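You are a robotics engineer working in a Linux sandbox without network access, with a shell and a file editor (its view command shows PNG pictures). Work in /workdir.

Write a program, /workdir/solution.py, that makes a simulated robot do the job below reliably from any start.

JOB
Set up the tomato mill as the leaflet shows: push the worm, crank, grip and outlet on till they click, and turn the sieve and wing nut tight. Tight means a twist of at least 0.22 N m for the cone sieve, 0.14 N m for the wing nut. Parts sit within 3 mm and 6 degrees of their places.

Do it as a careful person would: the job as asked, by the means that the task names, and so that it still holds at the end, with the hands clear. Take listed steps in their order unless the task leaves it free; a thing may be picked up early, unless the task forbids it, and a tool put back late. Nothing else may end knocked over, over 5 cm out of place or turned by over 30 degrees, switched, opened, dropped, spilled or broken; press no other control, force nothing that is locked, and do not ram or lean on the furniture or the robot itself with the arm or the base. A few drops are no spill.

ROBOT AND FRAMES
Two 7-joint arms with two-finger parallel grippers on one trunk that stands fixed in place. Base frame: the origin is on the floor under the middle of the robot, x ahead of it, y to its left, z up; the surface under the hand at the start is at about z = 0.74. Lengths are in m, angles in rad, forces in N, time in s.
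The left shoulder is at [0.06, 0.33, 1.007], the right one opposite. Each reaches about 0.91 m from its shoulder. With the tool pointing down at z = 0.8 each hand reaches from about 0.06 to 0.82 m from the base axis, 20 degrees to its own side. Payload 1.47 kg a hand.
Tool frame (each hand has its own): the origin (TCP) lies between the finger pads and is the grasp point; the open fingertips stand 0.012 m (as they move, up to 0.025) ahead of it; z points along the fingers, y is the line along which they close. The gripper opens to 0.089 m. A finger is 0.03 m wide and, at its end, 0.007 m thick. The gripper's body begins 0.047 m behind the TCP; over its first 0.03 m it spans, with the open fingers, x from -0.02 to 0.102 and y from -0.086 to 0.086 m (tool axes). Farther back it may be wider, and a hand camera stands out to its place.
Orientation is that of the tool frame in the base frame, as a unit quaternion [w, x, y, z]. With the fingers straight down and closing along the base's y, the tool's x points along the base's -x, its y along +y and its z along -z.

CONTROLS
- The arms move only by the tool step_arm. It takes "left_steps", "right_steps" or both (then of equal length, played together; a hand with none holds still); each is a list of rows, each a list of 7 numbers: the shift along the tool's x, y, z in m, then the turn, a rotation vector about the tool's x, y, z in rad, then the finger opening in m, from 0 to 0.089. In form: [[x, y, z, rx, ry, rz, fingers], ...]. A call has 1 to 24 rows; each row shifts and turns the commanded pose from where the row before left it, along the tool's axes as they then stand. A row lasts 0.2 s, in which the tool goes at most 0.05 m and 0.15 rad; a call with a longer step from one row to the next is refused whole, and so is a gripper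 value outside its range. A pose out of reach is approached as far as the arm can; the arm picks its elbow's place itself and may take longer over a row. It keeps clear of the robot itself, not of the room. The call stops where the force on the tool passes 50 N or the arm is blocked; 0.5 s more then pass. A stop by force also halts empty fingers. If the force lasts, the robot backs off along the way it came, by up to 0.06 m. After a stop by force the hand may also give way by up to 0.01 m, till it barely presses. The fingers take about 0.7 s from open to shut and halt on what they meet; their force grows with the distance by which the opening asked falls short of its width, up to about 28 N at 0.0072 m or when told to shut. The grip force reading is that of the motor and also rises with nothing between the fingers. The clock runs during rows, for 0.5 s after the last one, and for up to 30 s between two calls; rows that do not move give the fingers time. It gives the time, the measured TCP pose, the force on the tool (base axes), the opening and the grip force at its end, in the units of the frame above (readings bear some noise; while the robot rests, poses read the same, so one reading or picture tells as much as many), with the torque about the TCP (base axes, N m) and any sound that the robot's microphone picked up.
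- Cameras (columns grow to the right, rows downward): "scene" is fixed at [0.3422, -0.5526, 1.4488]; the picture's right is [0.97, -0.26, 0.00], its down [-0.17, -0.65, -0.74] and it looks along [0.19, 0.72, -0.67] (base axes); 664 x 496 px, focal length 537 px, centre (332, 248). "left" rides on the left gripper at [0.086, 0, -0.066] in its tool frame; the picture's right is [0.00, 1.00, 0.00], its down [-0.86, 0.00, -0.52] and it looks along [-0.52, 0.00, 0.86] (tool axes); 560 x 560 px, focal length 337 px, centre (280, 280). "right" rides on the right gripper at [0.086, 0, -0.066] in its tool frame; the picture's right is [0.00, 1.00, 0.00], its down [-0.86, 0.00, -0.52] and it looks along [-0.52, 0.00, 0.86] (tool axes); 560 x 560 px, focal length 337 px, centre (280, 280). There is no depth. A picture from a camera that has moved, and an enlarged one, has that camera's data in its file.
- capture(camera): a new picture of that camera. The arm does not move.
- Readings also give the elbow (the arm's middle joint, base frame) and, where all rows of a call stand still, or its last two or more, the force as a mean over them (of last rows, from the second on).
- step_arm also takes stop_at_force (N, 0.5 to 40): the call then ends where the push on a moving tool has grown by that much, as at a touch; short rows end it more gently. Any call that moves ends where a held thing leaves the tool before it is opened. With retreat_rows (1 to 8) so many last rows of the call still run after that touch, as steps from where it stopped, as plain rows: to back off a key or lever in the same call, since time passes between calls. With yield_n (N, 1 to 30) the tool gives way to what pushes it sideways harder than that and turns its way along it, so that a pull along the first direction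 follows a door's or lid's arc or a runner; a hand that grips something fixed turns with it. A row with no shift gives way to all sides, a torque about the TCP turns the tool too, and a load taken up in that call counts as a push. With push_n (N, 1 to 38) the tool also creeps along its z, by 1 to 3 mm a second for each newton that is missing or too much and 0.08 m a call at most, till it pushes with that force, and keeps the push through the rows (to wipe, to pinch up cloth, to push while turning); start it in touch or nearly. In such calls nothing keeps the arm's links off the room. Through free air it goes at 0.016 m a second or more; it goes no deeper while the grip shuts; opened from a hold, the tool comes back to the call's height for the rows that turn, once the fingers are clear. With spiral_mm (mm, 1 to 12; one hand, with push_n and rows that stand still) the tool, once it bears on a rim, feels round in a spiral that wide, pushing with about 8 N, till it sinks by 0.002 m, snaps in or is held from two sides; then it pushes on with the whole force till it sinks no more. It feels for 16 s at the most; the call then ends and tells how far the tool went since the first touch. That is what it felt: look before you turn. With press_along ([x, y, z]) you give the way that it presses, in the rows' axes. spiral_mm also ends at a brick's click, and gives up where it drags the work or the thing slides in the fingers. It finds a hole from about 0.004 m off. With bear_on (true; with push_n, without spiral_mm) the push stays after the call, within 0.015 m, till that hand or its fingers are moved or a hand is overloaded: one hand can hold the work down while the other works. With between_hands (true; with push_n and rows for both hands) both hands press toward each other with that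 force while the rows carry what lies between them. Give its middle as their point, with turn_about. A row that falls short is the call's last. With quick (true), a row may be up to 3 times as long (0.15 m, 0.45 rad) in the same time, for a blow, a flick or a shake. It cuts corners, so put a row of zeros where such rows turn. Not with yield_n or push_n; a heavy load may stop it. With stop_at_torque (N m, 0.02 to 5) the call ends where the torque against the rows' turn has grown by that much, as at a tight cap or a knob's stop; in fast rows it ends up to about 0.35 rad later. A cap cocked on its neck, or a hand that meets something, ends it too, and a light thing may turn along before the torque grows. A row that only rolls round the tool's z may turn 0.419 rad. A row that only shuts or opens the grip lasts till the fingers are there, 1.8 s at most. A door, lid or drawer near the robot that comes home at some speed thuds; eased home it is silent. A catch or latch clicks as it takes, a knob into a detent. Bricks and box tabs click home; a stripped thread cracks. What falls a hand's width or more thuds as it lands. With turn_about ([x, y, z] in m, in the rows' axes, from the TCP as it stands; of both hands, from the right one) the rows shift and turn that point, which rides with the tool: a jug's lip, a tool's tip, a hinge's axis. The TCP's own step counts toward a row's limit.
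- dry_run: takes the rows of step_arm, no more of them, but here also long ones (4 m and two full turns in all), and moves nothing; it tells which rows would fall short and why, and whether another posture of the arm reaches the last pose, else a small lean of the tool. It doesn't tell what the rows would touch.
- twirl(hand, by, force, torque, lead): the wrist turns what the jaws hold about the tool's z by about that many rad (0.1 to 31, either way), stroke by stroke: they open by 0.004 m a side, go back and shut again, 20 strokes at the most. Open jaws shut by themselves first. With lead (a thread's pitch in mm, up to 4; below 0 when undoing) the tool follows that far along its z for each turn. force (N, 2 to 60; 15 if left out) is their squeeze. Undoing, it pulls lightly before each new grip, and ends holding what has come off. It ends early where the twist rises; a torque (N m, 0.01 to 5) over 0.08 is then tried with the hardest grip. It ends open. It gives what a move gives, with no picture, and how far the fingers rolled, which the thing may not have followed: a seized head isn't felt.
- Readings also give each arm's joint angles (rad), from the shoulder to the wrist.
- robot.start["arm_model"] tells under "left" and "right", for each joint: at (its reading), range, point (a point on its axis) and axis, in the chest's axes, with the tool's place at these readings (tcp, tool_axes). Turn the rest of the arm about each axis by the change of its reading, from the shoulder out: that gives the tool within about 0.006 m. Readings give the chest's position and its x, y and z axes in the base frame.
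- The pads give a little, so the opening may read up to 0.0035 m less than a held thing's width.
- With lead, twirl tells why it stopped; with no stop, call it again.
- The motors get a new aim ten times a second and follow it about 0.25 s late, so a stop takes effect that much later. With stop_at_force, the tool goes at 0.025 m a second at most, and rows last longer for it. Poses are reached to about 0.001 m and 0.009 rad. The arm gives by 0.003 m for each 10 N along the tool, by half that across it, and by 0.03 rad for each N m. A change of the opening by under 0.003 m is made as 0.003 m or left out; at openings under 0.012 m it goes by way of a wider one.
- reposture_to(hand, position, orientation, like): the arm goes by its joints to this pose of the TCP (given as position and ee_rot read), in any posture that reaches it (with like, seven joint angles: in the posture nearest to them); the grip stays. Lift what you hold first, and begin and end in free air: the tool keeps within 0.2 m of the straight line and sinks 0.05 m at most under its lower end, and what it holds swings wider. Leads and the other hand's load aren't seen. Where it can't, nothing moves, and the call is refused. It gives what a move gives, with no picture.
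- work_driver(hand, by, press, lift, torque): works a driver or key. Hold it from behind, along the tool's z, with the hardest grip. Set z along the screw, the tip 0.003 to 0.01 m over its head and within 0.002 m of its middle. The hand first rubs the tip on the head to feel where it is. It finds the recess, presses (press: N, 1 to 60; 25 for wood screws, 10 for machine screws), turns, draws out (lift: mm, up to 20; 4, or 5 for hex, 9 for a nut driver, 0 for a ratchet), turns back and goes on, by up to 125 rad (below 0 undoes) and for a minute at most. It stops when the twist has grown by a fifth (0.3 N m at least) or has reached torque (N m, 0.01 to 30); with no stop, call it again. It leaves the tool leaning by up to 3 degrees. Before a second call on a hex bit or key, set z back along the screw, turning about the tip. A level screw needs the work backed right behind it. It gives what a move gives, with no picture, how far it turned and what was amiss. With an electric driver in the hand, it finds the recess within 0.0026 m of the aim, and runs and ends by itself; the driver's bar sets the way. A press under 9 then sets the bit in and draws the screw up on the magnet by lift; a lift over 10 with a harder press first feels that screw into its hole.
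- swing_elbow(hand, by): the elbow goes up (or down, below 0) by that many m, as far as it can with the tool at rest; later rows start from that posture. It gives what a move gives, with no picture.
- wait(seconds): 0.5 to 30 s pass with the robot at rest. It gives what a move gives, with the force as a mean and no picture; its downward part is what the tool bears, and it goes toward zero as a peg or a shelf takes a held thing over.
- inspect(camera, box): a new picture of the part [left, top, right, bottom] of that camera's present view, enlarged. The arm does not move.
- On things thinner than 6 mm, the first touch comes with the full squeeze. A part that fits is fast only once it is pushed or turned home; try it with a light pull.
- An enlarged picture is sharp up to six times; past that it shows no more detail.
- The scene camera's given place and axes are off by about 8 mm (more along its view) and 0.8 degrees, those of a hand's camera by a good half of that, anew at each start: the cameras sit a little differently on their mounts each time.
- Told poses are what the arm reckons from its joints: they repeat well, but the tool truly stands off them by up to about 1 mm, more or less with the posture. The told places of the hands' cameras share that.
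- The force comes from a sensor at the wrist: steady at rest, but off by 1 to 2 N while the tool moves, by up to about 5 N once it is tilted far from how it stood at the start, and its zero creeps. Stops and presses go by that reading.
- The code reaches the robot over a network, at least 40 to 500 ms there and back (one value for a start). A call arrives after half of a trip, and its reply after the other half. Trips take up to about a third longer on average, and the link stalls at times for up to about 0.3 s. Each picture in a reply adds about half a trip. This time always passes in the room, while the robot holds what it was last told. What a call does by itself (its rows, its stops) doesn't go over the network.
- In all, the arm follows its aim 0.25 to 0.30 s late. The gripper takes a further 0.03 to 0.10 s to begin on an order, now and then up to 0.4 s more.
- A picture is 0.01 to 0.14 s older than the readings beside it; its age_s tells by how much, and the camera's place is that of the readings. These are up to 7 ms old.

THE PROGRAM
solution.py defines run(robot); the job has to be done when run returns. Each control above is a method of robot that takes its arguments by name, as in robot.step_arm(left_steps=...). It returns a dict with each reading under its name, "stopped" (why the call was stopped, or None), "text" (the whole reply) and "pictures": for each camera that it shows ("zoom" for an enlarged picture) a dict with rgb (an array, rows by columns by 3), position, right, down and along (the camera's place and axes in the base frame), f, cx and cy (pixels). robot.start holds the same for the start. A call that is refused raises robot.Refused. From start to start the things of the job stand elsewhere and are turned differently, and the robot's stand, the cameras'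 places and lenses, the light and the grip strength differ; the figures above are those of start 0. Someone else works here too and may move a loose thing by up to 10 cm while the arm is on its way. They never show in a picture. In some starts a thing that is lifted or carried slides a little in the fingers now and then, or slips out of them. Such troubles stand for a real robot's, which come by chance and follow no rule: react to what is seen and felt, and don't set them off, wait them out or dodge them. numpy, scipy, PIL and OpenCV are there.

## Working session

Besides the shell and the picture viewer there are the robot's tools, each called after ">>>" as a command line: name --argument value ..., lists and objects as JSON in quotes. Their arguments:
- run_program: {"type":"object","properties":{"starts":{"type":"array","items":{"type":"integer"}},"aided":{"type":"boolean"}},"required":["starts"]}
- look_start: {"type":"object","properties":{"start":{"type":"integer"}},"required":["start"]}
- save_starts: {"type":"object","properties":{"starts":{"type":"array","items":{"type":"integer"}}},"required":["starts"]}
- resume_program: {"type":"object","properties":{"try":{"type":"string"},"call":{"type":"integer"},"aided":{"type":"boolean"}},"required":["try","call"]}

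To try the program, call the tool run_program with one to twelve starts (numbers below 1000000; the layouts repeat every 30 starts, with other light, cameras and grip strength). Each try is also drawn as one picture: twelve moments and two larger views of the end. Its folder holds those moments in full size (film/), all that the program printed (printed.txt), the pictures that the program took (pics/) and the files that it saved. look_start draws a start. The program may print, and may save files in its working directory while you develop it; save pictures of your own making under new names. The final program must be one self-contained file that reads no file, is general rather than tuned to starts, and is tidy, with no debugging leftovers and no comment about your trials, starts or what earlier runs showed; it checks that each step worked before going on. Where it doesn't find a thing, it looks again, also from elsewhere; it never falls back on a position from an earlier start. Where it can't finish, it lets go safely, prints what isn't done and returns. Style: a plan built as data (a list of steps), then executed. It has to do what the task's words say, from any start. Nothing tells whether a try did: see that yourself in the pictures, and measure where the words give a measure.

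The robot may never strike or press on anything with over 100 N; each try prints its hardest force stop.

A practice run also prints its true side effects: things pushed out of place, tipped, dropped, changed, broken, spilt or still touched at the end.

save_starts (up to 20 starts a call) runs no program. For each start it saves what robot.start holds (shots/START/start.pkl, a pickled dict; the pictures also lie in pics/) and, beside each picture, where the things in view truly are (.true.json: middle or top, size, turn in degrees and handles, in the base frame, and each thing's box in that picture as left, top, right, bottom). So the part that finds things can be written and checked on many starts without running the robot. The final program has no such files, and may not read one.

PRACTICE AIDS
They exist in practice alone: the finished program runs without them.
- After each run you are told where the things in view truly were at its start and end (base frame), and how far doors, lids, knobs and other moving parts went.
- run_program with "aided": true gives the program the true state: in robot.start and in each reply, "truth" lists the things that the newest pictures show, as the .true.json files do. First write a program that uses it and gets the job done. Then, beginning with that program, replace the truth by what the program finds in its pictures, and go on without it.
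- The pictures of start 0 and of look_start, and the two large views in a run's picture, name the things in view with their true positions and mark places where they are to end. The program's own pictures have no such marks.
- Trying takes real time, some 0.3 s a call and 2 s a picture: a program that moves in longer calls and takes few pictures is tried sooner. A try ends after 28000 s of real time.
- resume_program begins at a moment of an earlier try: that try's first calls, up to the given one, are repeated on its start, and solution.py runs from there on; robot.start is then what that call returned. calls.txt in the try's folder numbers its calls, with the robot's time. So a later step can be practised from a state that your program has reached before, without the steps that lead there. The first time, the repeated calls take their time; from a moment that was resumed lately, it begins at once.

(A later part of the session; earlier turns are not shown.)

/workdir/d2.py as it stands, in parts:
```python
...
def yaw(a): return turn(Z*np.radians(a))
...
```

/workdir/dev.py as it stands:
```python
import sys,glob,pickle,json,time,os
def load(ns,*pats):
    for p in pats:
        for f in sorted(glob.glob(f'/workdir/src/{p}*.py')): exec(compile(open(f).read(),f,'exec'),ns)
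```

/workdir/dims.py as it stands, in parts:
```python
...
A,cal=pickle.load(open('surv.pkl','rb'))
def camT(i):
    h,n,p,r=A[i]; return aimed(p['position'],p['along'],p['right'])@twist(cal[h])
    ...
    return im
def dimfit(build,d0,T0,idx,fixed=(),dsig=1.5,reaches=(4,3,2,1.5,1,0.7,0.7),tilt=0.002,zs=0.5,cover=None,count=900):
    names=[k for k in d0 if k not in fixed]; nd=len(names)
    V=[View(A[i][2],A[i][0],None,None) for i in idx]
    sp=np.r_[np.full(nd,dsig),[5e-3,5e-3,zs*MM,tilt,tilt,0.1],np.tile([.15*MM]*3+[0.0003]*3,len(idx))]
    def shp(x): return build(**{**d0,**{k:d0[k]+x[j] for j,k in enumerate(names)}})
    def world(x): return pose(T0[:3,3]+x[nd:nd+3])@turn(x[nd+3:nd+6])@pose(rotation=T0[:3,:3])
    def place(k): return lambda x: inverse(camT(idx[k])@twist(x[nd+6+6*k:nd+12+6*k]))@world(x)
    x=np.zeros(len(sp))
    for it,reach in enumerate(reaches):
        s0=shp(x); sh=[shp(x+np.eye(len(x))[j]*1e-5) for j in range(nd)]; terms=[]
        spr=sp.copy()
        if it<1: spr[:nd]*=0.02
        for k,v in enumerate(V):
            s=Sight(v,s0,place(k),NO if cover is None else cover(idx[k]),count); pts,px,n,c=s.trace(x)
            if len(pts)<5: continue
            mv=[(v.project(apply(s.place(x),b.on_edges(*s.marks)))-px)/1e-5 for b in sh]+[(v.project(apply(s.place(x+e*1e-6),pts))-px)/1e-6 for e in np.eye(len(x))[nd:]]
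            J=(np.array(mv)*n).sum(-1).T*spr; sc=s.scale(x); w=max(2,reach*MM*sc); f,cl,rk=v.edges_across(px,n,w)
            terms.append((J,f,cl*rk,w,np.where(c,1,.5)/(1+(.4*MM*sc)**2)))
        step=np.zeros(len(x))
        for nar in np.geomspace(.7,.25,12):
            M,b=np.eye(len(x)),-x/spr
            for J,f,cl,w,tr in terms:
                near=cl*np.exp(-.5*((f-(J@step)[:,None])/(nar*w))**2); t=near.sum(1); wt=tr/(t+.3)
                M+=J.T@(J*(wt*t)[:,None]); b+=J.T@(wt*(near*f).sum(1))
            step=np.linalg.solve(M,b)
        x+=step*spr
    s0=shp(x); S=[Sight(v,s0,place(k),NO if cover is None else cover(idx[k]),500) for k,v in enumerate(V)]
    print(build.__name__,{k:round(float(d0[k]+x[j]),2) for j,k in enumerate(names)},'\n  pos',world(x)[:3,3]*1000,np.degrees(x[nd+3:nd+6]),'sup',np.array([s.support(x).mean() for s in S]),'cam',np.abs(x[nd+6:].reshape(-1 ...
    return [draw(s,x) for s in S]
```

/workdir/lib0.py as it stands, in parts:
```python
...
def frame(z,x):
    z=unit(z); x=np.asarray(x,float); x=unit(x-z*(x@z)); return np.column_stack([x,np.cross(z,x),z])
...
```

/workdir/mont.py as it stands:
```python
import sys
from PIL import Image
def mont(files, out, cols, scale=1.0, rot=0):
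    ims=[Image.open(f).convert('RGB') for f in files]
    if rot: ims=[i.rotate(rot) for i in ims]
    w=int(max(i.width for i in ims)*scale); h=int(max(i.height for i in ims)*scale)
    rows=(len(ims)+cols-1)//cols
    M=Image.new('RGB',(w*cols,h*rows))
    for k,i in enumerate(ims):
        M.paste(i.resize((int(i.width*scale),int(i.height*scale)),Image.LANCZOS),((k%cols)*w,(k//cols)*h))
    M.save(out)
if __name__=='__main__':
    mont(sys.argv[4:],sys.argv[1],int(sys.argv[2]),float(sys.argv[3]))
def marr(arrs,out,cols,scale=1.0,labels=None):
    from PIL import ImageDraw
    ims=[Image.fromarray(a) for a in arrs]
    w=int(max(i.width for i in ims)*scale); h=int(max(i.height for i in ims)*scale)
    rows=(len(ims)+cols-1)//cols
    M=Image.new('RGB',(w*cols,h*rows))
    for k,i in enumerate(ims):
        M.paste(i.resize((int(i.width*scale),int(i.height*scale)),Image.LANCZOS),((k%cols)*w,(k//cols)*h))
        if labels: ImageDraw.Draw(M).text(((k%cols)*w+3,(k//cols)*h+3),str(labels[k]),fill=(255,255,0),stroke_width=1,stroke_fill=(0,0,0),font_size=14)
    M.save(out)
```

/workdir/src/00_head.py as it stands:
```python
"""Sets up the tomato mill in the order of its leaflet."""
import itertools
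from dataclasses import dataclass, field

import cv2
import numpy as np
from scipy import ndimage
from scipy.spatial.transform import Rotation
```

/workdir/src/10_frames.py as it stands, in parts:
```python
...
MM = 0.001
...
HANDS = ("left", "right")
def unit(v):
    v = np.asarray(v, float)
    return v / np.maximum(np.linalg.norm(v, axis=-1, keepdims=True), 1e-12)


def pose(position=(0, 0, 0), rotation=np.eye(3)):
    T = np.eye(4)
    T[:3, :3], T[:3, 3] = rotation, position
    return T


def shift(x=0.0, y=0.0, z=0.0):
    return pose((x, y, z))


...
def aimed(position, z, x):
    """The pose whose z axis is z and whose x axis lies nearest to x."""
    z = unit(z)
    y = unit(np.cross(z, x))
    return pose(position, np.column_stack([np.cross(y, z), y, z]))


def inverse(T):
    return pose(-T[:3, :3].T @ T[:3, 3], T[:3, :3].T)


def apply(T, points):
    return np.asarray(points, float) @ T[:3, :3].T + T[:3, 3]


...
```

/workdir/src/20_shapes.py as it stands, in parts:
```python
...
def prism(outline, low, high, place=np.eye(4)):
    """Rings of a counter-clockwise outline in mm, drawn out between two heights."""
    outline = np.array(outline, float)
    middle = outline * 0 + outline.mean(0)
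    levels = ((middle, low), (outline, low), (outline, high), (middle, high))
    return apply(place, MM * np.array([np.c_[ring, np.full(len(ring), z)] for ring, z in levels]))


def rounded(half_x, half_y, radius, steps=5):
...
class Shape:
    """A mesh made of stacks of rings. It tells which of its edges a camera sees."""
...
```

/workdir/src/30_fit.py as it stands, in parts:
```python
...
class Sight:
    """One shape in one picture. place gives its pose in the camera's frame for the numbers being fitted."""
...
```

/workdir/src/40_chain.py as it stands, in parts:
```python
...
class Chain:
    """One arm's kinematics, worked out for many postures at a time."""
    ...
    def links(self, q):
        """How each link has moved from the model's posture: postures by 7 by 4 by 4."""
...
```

View /workdir/v/m1.png

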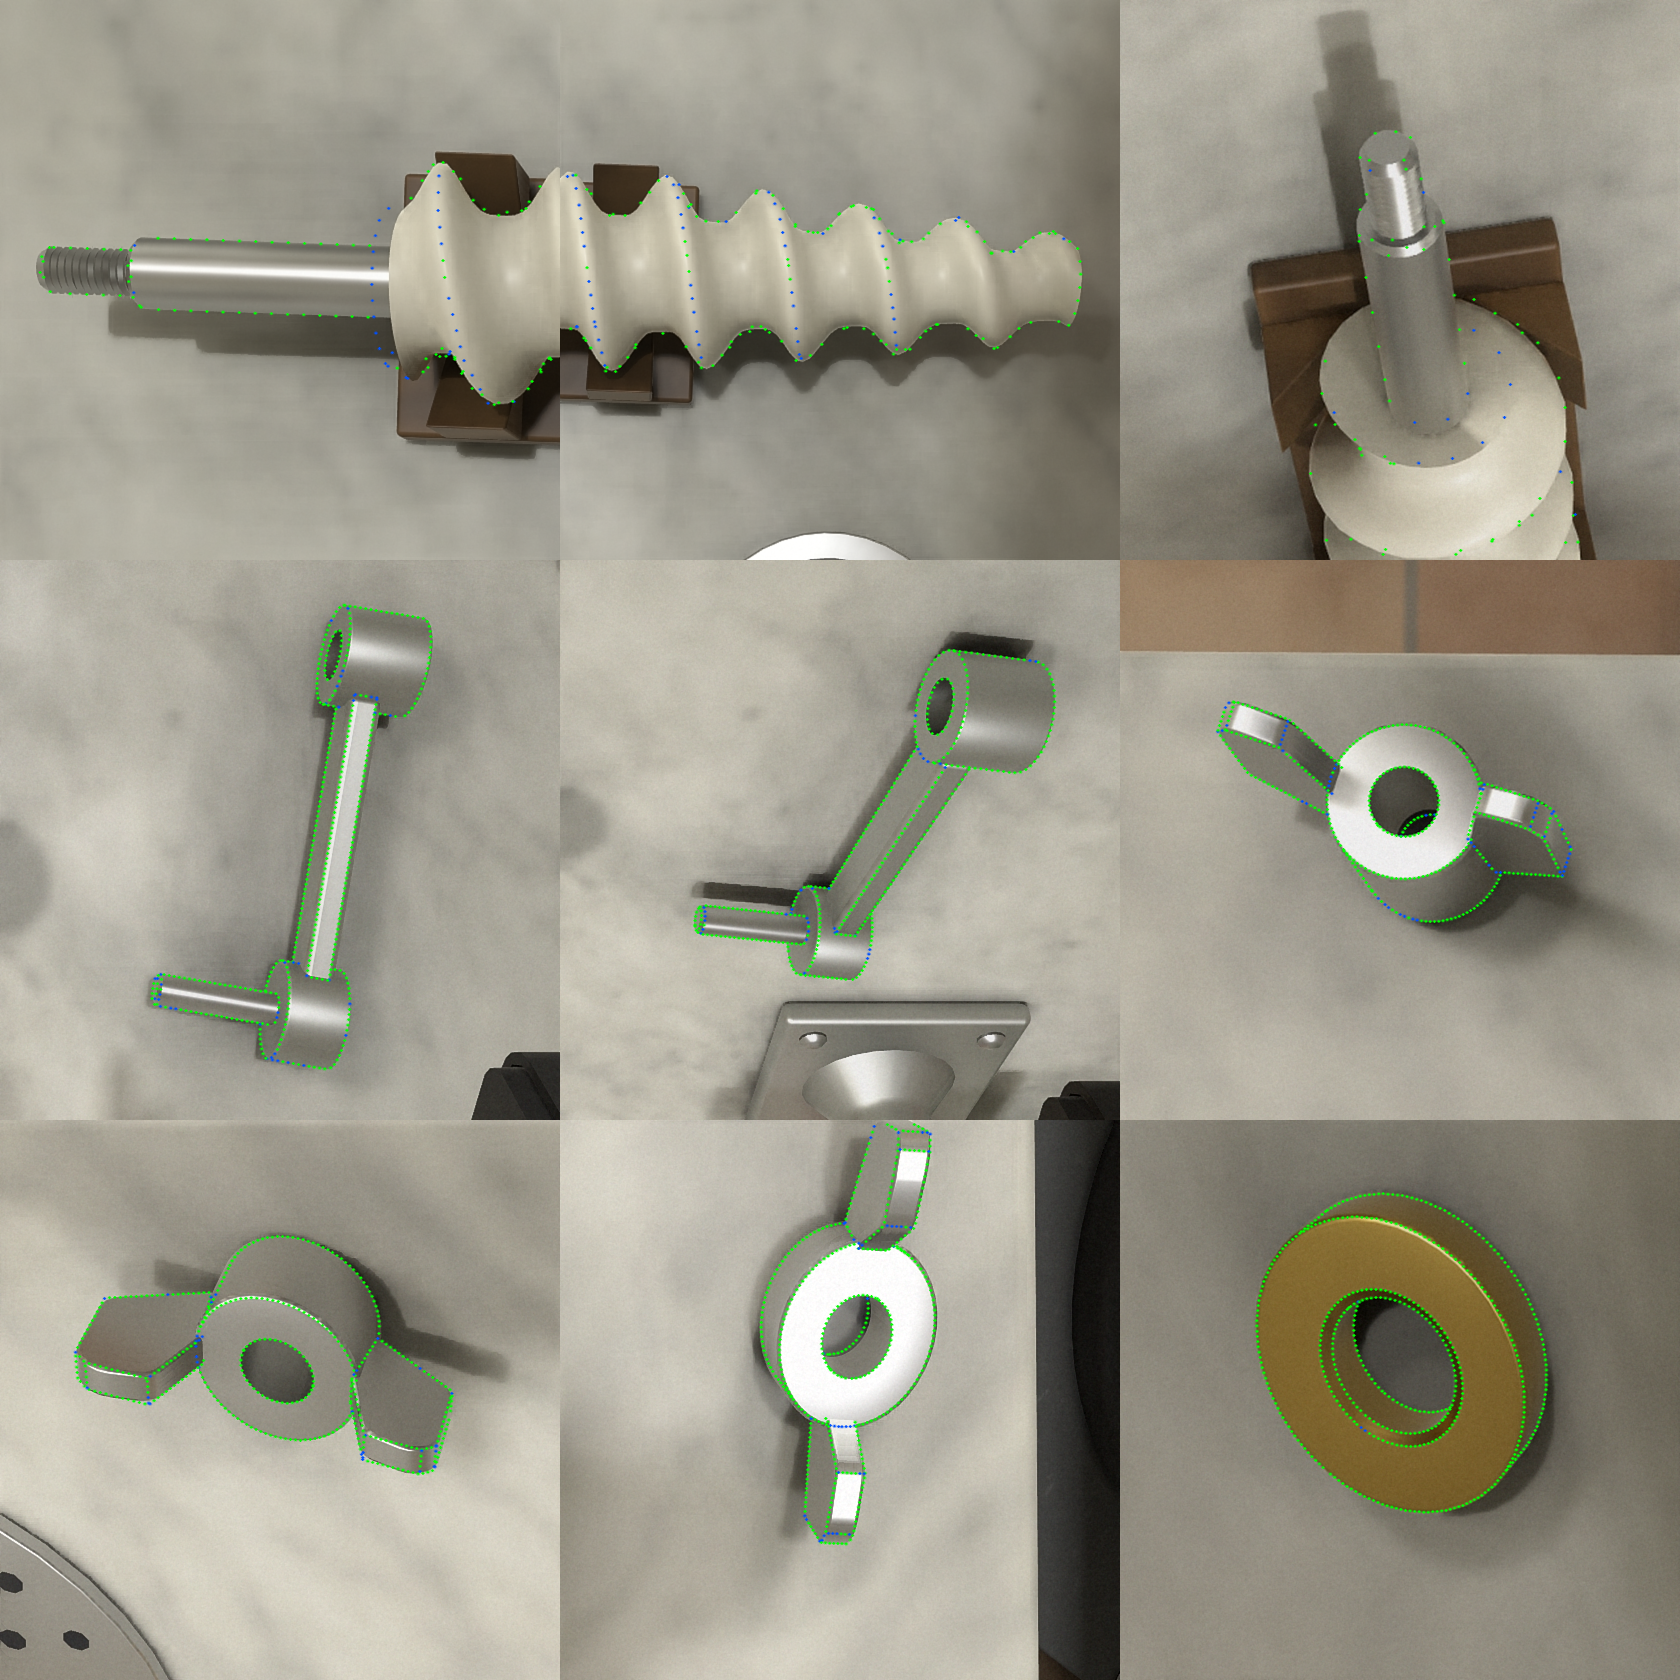

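View /workdir/v/m2.png

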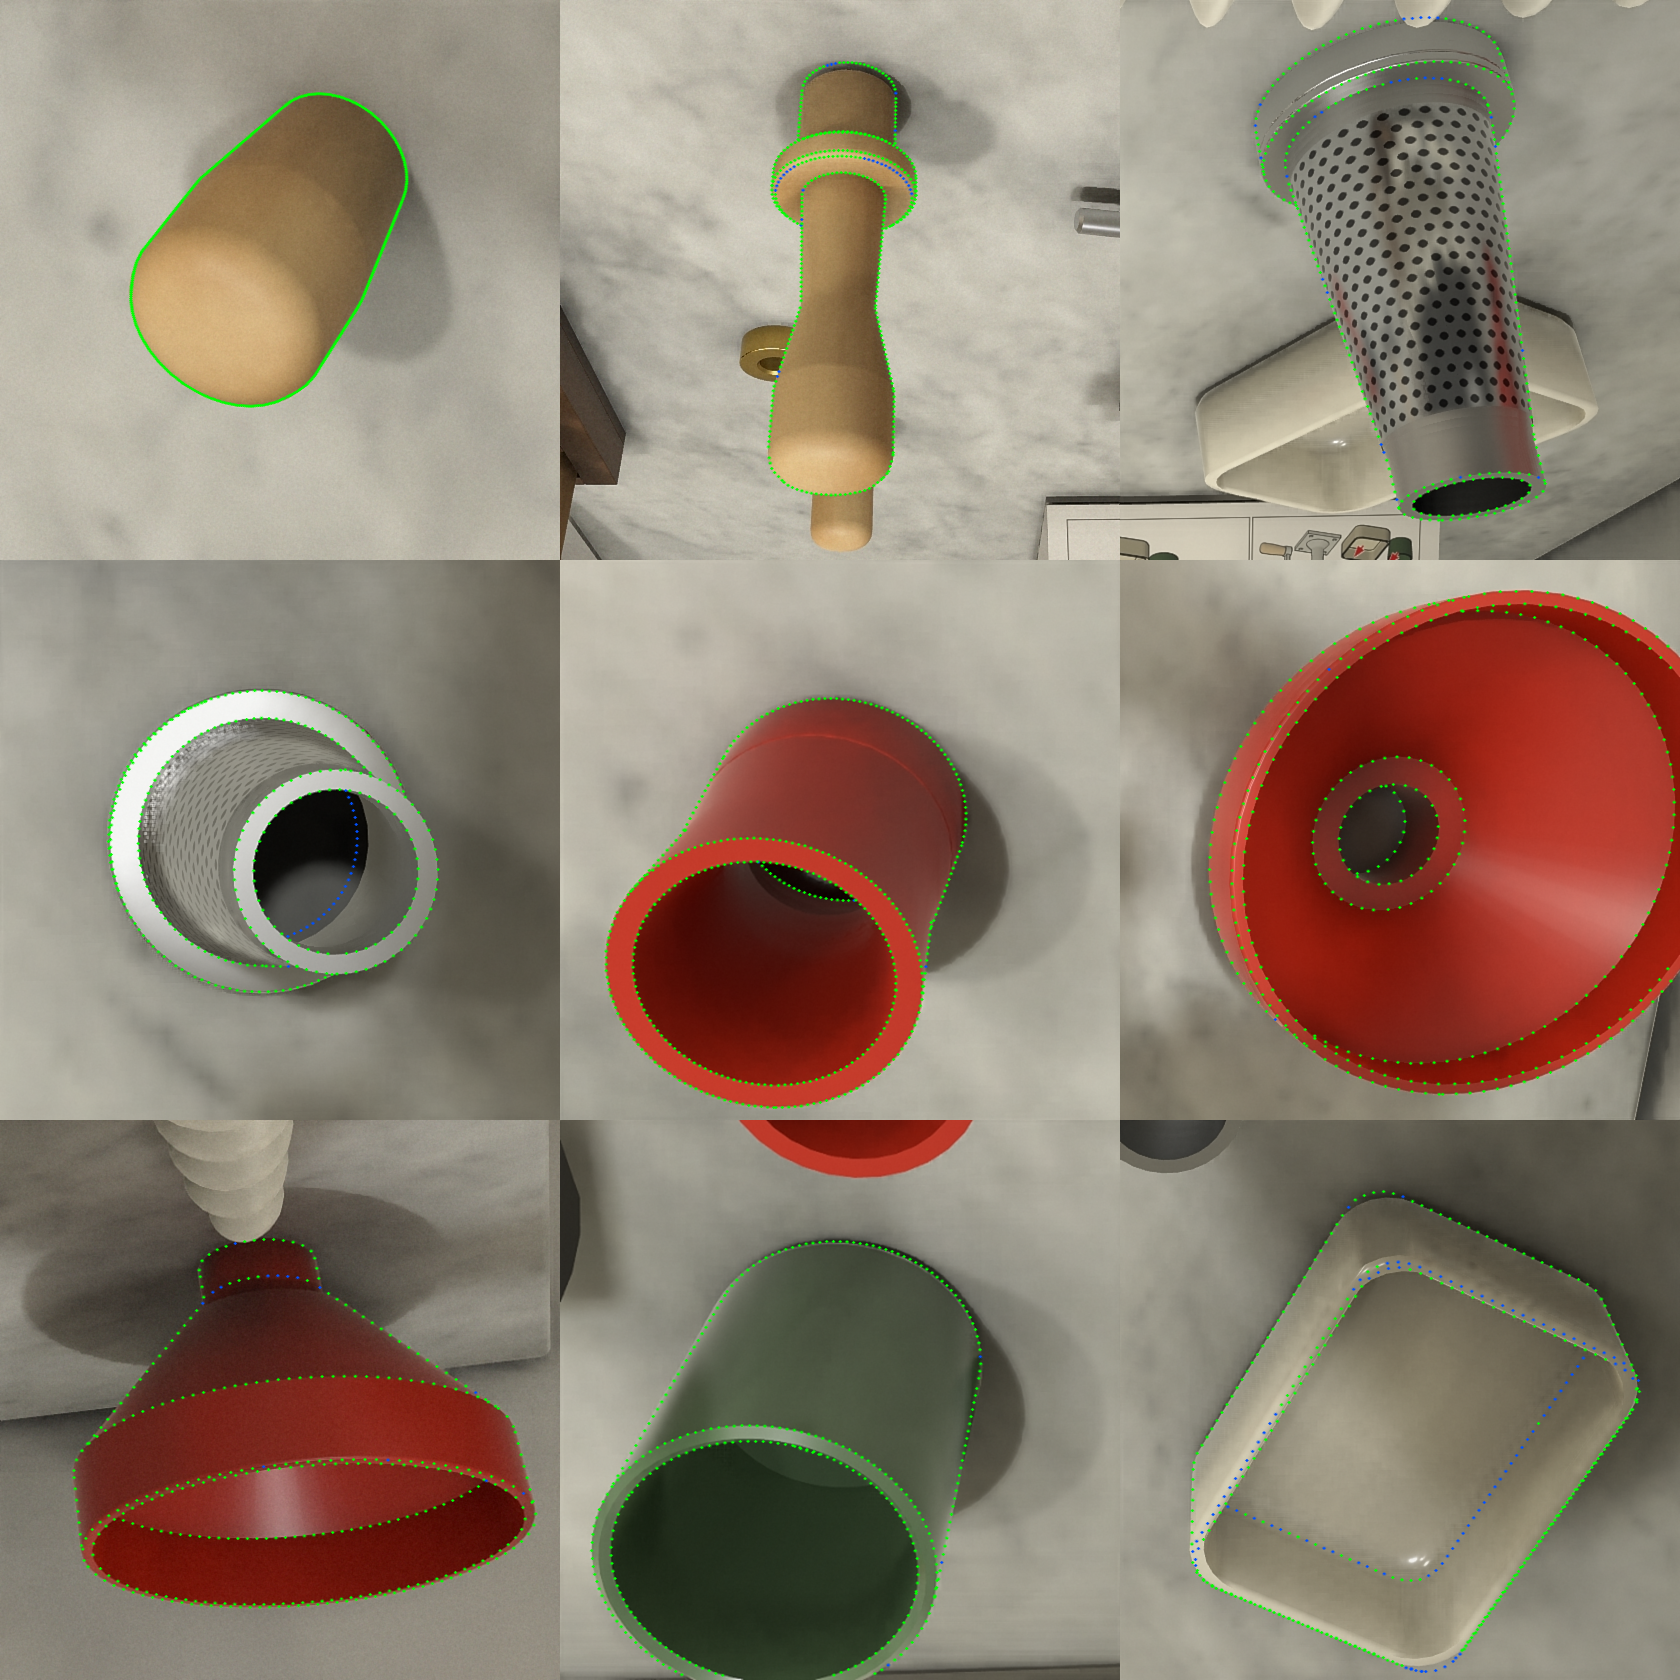

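```bash
cd /workdir; python3 - <<'EOF'
s=open('dims.py').read()
s=s.replace("cover=None,count=900):","cover=None,count=900,extra=None,camsig=[.15*MM]*3+[0.0003]*3):")
s=s.replace("def shp(x): return build(**{**d0,","def shp(x,k_=0): return build(**{**d0,**(extra[k_] if extra else {}),")
s=s.replace("np.tile([.15*MM]*3+[0.0003]*3,len(idx))","np.tile(camsig,len(idx))")
s=s.replace("            s=Sight(v,s0,place(k)","            if extra: s0=shp(x,k); sh=[shp(x+np.eye(len(x))[j]*1e-5,k) for j in range(nd)]\n            s=Sight(v,s0,place(k)")
s=s.replace("S=[Sight(v,s0,place(k)","S=[Sight(v,shp(x,k),place(k)")
open('dims.py','w').write(s)
EOF
sed -n '1,/^I=\[\]/p' d2.py > d3.py; cat >> d3.py <<'EOF'
wa=yaw(88)[:3,0]
W=aimed(np.array([0.431,0.171,0.766])-wa*0.1165,wa,Z)
d=dict(z1=16,z2=62,L=233,rt=3.9,rs=6,ro=20.5,rc=12.5,zt=147,ro2=11,rc2=6.8,pitch=1,power=2,ramp=4,hand=1)
I+=dimfit(worm,d,W@yaw(156),[4,5,6,44],fixed=['hand'],count=2000,reaches=(2,1.5,1,.7,.7))[1:2]
I+=dimfit(hopper,dict(r0=17.3,z0=16,r1=61.5,z1=55,h=76,ri=58.5,zi=58,rk=22,zk=22,rb=14.4),shift(.436,.39,.74),[64,46,63,51,3],reaches=(2,2,1.5,1,1))[1:2]
def dish(a,b,r,s,h,t,r2,f):
    return Shape(np.array([np.c_[rounded(a-i,b-i,rr)*k,np.full(20,z)] for i,z,k,rr in[(s+f,0,0,r2),(s+f,0,1,r2-f),(s,f,1,r2),(0,h,1,r),(t,h,1,r-t),(s+t,8,1,r2-t),(s+t+1,5,1,r2-t-1),(s+t+3,3.5,1,r2-t-3),(s+t+6,3,1,r2-t-5),(s+t,3,0,r2)]])*MM)
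I+=dimfit(dish,dict(a=42.5,b=57.5,r=14,s=2,h=35.3,t=3,r2=13,f=2),shift(.6575,.2985,.7405)@yaw(63),[65,8,17,19],reaches=(1.5,1.5,1.2,1,.7,.7),dsig=.7)[:3]
def tip(gap): return 12+np.sqrt(55**2-(gap/2-8.99)**2)-42.04
def fingers(gap,pw,pz,pr_,y1,w,r,y2,L,rw,rz,rr,y3):
    out=[]
    for s in(1,-1):
        P=aimed([0,s*gap/2*MM,tip(gap)*MM],s*Y,-s*X)
        out+=[prism(rounded(pw,19,pr_)+[0,-pz-19],0,y1,P),prism(rounded(w,L/2,r)+[0,-L/2],y1,y2,P),prism(rounded(rw,22,rr)+[0,-rz-22],y2,y3,P)]
    return Shape(*out)
def qpose(r,h):
    q=r[h+'_ee_rot']; return pose(r[h+'_position'],Rotation.from_quat([*q[1:],q[0]]).as_matrix())
d=dict(gap=0,pw=15,pz=1,pr_=3,y1=1,w=16,r=4,y2=6.5,L=41,rw=8.5,rz=9.5,rr=6,y3=12.5)
for idx in ([92,94,96],[98,89]):
    I+=dimfit(fingers,d,qpose(A[idx[0]][3],'left'),idx,fixed=['gap'],extra=[dict(gap=A[i][3]['left_finger_gap']*1000) for i in idx],zs=3,reaches=(3,2,1,.7,.5))[:1]
idx=[51,53,56,58,60,62]
print(qpose(A[51][3],'left')[:3,3]*1000)
I+=dimfit(fingers,d,qpose(A[51][3],'left'),idx,fixed=['gap'],extra=[dict(gap=A[i][3]['left_finger_gap']*1000) for i in idx],zs=3,reaches=(2,1.5,1,.7,.5,.3),camsig=[1e-5]*6)[2:5:2]
marr(I,'v/m1.png',3)
EOF
time python3 d3.py
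```

```text
worm {'z1': 16.18, 'z2': 61.59, 'L': 232.4, 'rt': 3.87, 'rs': 6.07, 'ro': 20.88, 'rc': 12.4, 'zt': 147.71, 'ro2': 11.51, 'rc2': 6.85, 'pitch': 0.68, 'power': 1.82, 'ramp': 3.45} 
  pos [427.33  54.64 766.24] [ 0.06  0.04 -0.04] sup [0.6  0.74 0.61 0.63] cam [0.08 0.1  0.1  0.28]
hopper {'r0': 17.13, 'z0': 11.0, 'r1': 60.97, 'z1': 55.07, 'h': 75.41, 'ri': 58.23, 'zi': 57.77, 'rk': 22.07, 'zk': 22.05, 'rb': 14.38} 
  pos [436.84 390.53 741.12] [-0.12  0.07 -0.25] sup [0.92 0.86 0.87 0.77 0.82] cam [0.29 0.3  0.11 0.13 0.21]
dish {'a': 42.36, 'b': 57.29, 'r': 14.74, 's': 1.07, 'h': 34.41, 't': 3.58, 'r2': 13.2, 'f': 1.03} 
  pos [658.89 298.76 741.83] [ 0.02 -0.14 -0.52] sup [0.76 0.68 0.59 0.57] cam [0.27 0.16 0.1  0.09]
fingers {'pw': 14.75, 'pz': 1.51, 'pr_': 3.7, 'y1': 0.05, 'w': 15.12, 'r': 3.85, 'y2': 7.02, 'L': 41.65, 'rw': 9.0, 'rz': 8.85, 'rr': 3.88, 'y3': 13.79} 
  pos [ 501.02  197.97 1000.67] [ 0.   -0.06  0.1 ] sup [0.77 0.77 0.56] cam [0.16 0.16 0.32]
fingers {'pw': 15.99, 'pz': -0.37, 'pr_': 3.76, 'y1': 1.74, 'w': 15.93, 'r': 3.87, 'y2': 3.45, 'L': 39.12, 'rw': 7.85, 'rz': 8.95, 'rr': 5.34, 'y3': 13.99} 
  pos [ 500.81  196.19 1000.12] [ 0.09 -0.02 -0.01] sup [0.75 0.58] cam [0.2 0.2]
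[ 357.   161.2 1182.5]
fingers {'pw': 14.66, 'pz': 0.76, 'pr_': 3.54, 'y1': 2.04, 'w': 15.74, 'r': 3.69, 'y2': 7.04, 'L': 39.9, 'rw': 7.59, 'rz': 7.82, 'rr': 5.9, 'y3': 14.04} 
  pos [ 357.25  160.75 1183.94] [ 0.1  -0.04  0.01] sup [0.8  0.71 0.81 0.78 0.78 0.27] cam [0. 0. 0. 0. 0. 0.]
real	0m10.942s
user	0m14.183s
sys	0m0.212s
```

View /workdir/v/m1.png

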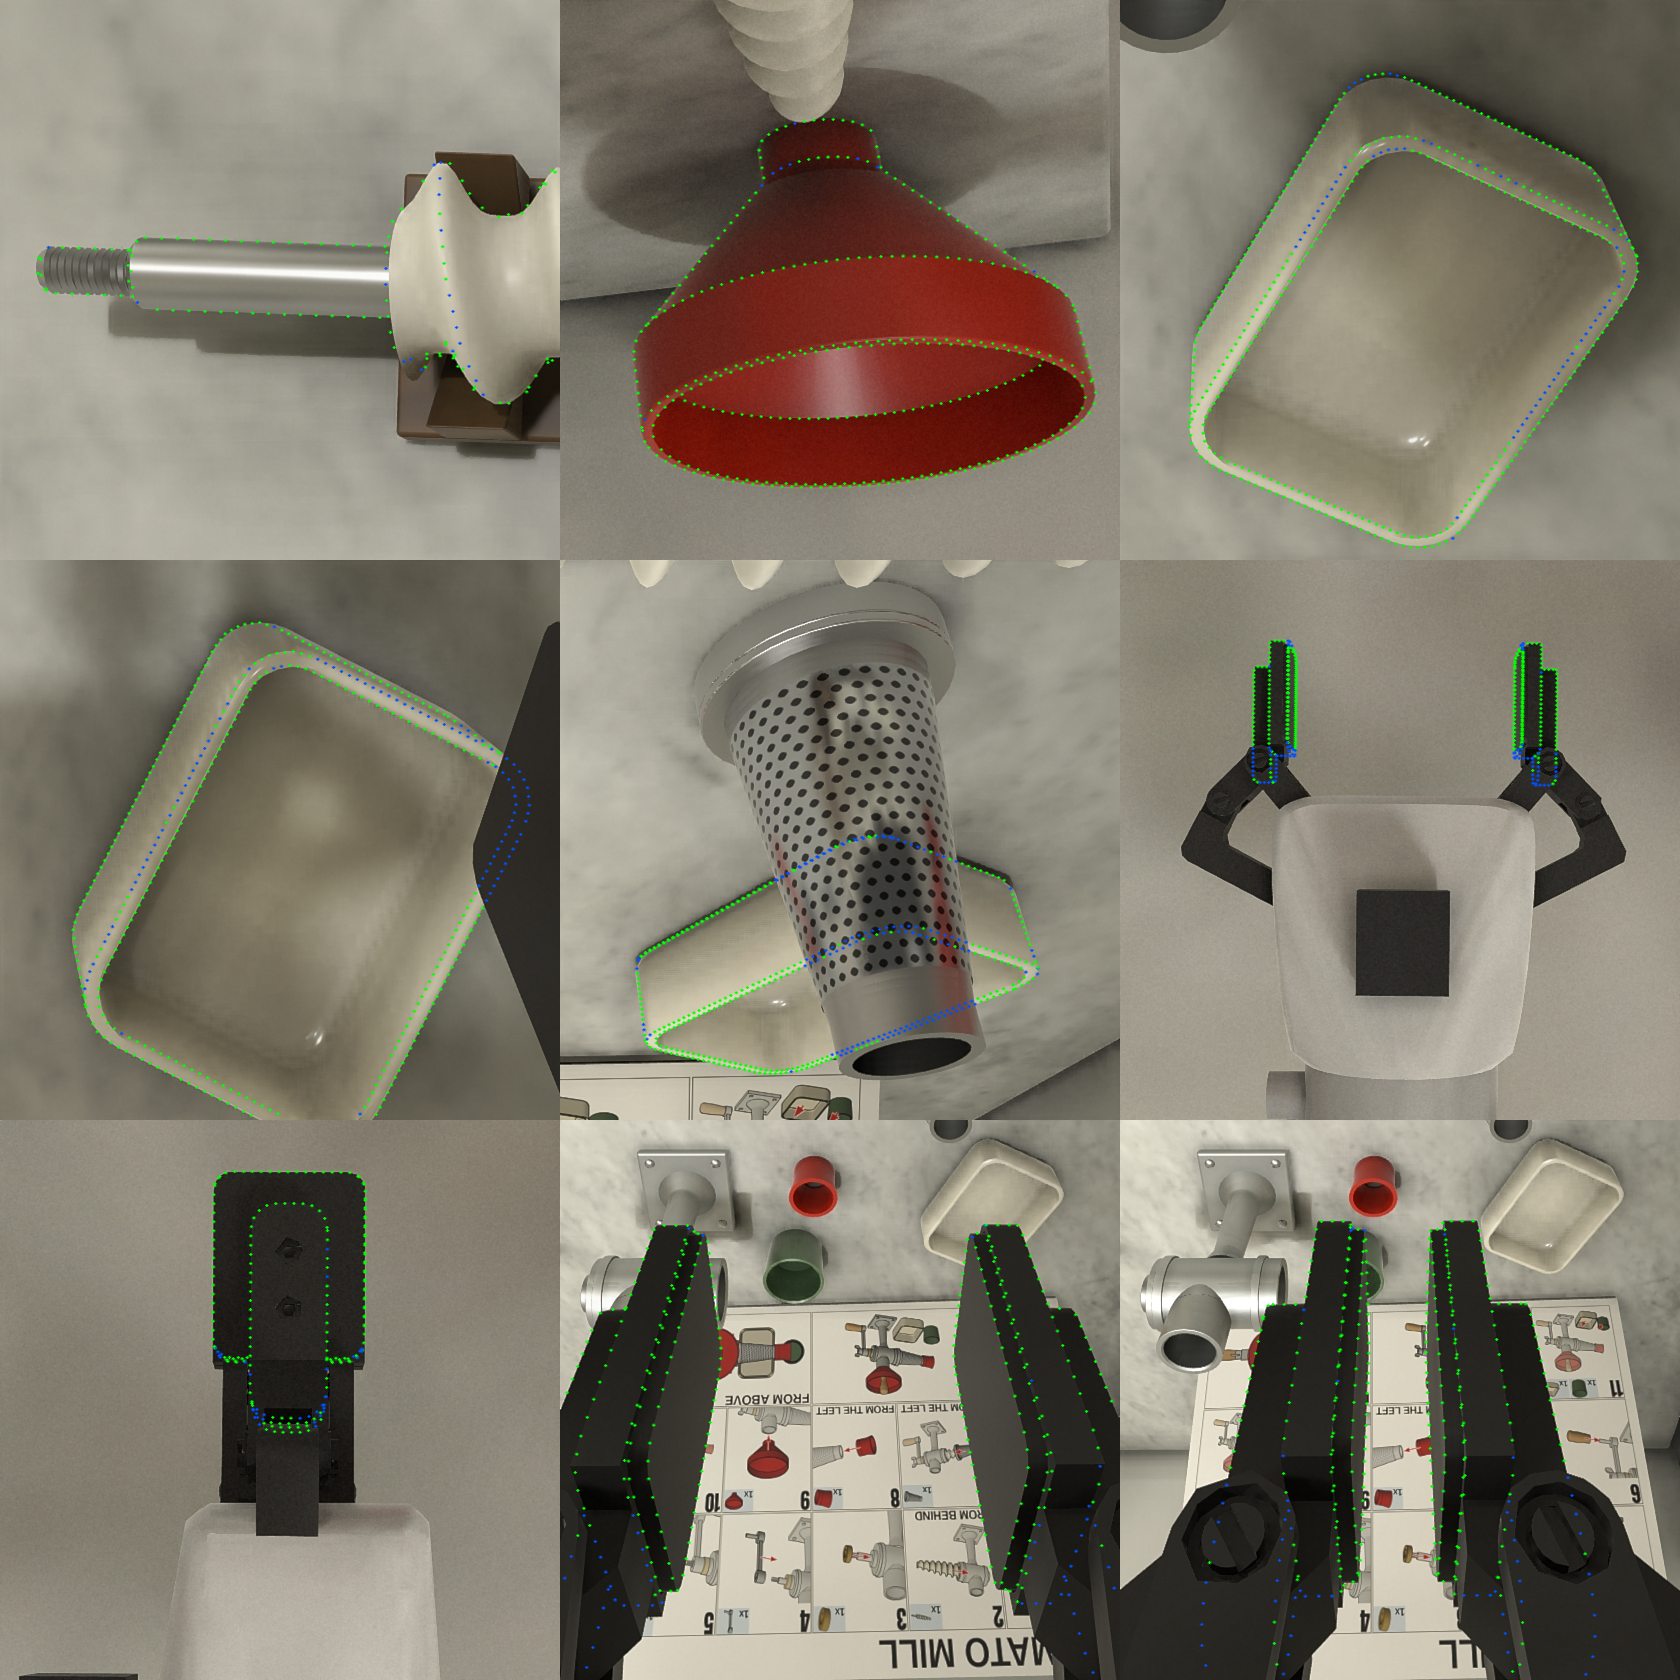

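```bash
cd /workdir; cat > src/42_body.py <<'EOF'
# The arm as chains of balls: link, then (x, y, z, radius) in mm from the shoulder with all joints at zero.
ARM_BALLS = (
    (0, ((0, 0, -160, 58), (0, 0, 0, 60))),
    (1, ((0, 75, 0, 56), (0, 95, 80, 42), (0, 5, 185, 52))),
    (2, ((0, 0, 205, 50), (52, -12, 293, 56))),
    (3, ((52, 75, 293, 54), (-22, 62, 360, 48), (-25, 0, 365, 50), (-25, 0, 470, 44))),
    (4, ((-25, -8, 490, 42), (-25, -72, 560, 30), (-25, -62, 635, 44))),
    (5, ((-25, -25, 635, 42), (-25, 10, 635, 46), (-101, 0, 635, 46), (-101, 0, 725, 41))),
)
OPEN = 0.089


def fingertip(gap):
    """How far the fingertips stand ahead of the TCP; they swing on 55 mm links."""
    return np.sqrt(0.055 ** 2 - (gap / 2 - 0.009) ** 2) - 0.03004


def beads(knots):
    """Balls in m, strung closely through the given (x, y, z, radius) knots in mm."""
    knots = np.array(knots, float)
    runs = [np.linspace(a, b, int(np.linalg.norm((b - a)[:3]) / min(a[3], b[3])) + 1, endpoint=False)
            for a, b in zip(knots, knots[1:])]
    return np.concatenate(runs + [knots[-1:]]) * MM


@functools.lru_cache(maxsize=None)
def hand_balls(gap):
    """The gripper at an opening, with its camera, as balls in the tool's frame."""
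    y, z = gap / 2 / MM, fingertip(gap) / MM
    knee = np.interp(gap, (0, 0.04, OPEN), (45, 62, 80)), np.interp(gap, (0, 0.04, OPEN), (-46, -52, -70))
    strings = [((33, 0, -115, 7), (81, 0, -83, 7)), ((83, 0, -82, 20),)]
    for s in (1, -1):
        strings += [((x, s * (y + 3.5), z - 4, 4.2), (x, s * (y + 3.5), z - 38, 4.2)) for x in (-12, 12)]
        strings += [((-8, s * (y + 3.5), z - 4, 4), (8, s * (y + 3.5), z - 4, 4)),
                    ((0, s * (y + 7.5), z - 15, 7.5), (0, s * (y + 7.5), z - 40, 7.5)),
                    ((-7, s * (y + 12), z - 48, 10), (7, s * (y + 12), z - 48, 10)),
                    ((0, s * (y + 14), z - 52, 11), (0, s * knee[0], knee[1], 11), (0, s * 40, -90, 11)),
                    ((0, s * 32, -67, 24), (0, s * 24, -100, 32), (0, s * 16, -135, 36)),
                    ((0, s * 10, -67, 23),), ((0, s * 42, -160, 14),),
                    ((-40, s * 9, -89, 15), (-40, s * 9, -107, 15))]
    return np.concatenate([beads(knots) for knots in strings])


EOF
sed -i 's/^import itertools/import functools\nimport itertools/' src/00_head.py
cat > armv.py <<'EOF'
from dims import *
load(globals(),'40','42')
def balls(st,r):
    out=[]
    for h in HANDS:
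        c=Chain(st['arm_model'][h],shift(z=1.007)); L0=c.links(np.zeros(7))[0]; L=c.links(r[h+'_joint angles'])[0]
        for l,k in ARM_BALLS:
            b=beads(k); out.append(np.c_[apply(L[l]@inverse(L0[l]),b[:,:3]+c.points[0]),b[:,3]])
        b=hand_balls(r[h+'_finger_gap']); out.append(np.c_[apply(L[6]@c.tool,b[:,:3]),b[:,3]])
    return np.concatenate(out)
def ov(p,B,T=None):
    T=aimed(p['position'],p['along'],p['right']) if T is None else T; c=apply(inverse(T),B[:,:3]); im=p['rgb'].copy()
    v,u=np.mgrid[:im.shape[0],:im.shape[1]]; d=unit(np.stack([(u-p['cx'])/p['f'],(v-p['cy'])/p['f'],u*0+1],-1)).astype(np.float32); m=np.zeros(im.shape[:2],np.uint8)
    for P,r in zip(c,B[:,3]):
        D=np.linalg.norm(P)
        if P[2]>0.2: m|=(d@(P/D).astype(np.float32)>np.sqrt(1-(r/D)**2))
    cv2.drawContours(im,cv2.findContours(m,cv2.RETR_LIST,cv2.CHAIN_APPROX_NONE)[0],-1,(255,0,0),1); return im
I=[]
for s in (2,4,5,6,9):
    st=pickle.load(open(f'shots/{s}/start.pkl','rb')); I.append(ov(st['pictures']['scene'],balls(st,st)))
st=pickle.load(open(f'shots/0/start.pkl','rb'))
for i in (77,99,89,94): I.append(ov(A[i][2],balls(st,A[i][3]),None if A[i][0]=='scene' else camT(i)))
marr(I,'v/m1.png',3,0.95); print(len(hand_balls(0.04)))
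EOF
python3 armv.py
```

```text
117
```

View /workdir/v/m1.png

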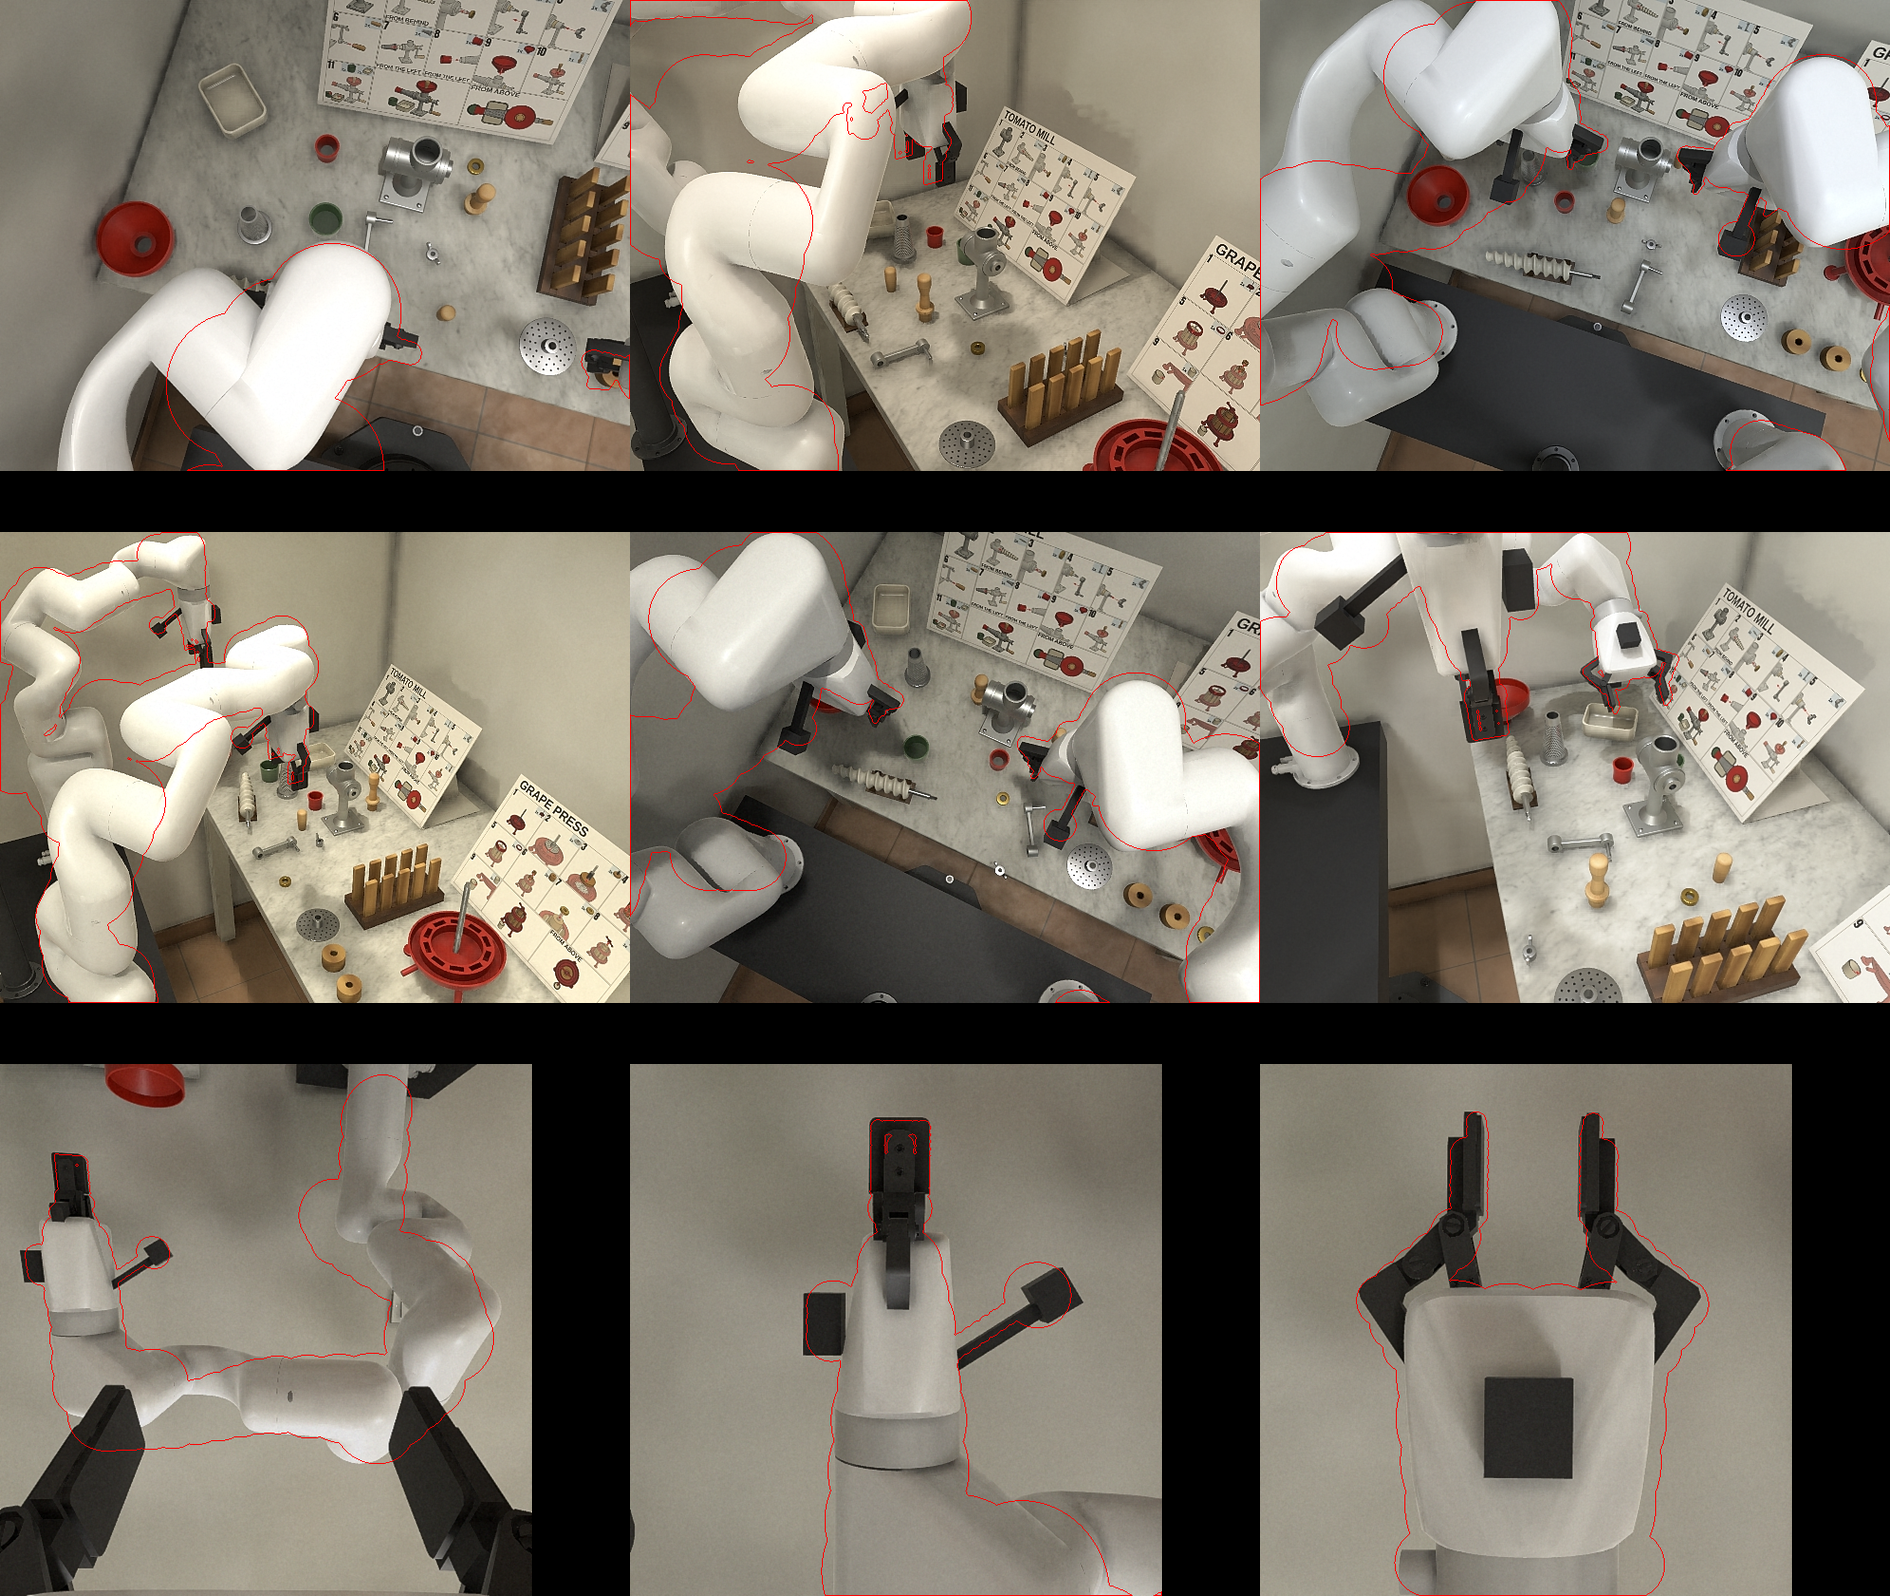

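```bash
cd /workdir; python3 - <<'EOF'
import re
s=open('src/42_body.py').read()
i=s.index('OPEN =')
s='''# The left arm as strings of balls: link, then (x, y, z, radius) in mm from the shoulder with all joints
# at zero. The right arm is its mirror image.
ARM_BALLS = (
    (0, ((0, 0, -220, 56), (0, 0, 0, 56))),
    (1, ((0, -70, 0, 52), (0, -92, 85, 40), (0, -5, 185, 52))),
    (2, ((0, 0, 205, 50), (52, 0, 293, 54))),
    (3, ((52, 40, 293, 48), (52, 88, 293, 48), (-25, 90, 370, 44), (-25, 0, 385, 46), (-25, 0, 470, 43))),
    (4, ((-25, 8, 490, 42), (-25, 88, 560, 30), (-25, 78, 635, 42))),
    (5, ((-25, 40, 635, 42), (-25, 0, 635, 44), (-101, 0, 640, 45), (-101, 0, 725, 39))),
)
'''+s[i:]
s=s.replace("((83, 0, -82, 20),)","((86, 0, -82, 21),)")
open('src/42_body.py','w').write(s)
s=open('armv.py').read()
s=s.replace("b[:,:3]+c.points[0]","b[:,:3]*[1,1 if h=='left' else -1,1]+c.points[0]").replace("(77,99,89,94)","(77,99,84,100)").replace("(2,4,5,6,9)","(1,4,5,6,9)")
open('armv.py','w').write(s)
EOF
python3 armv.py
```

```text
117
```

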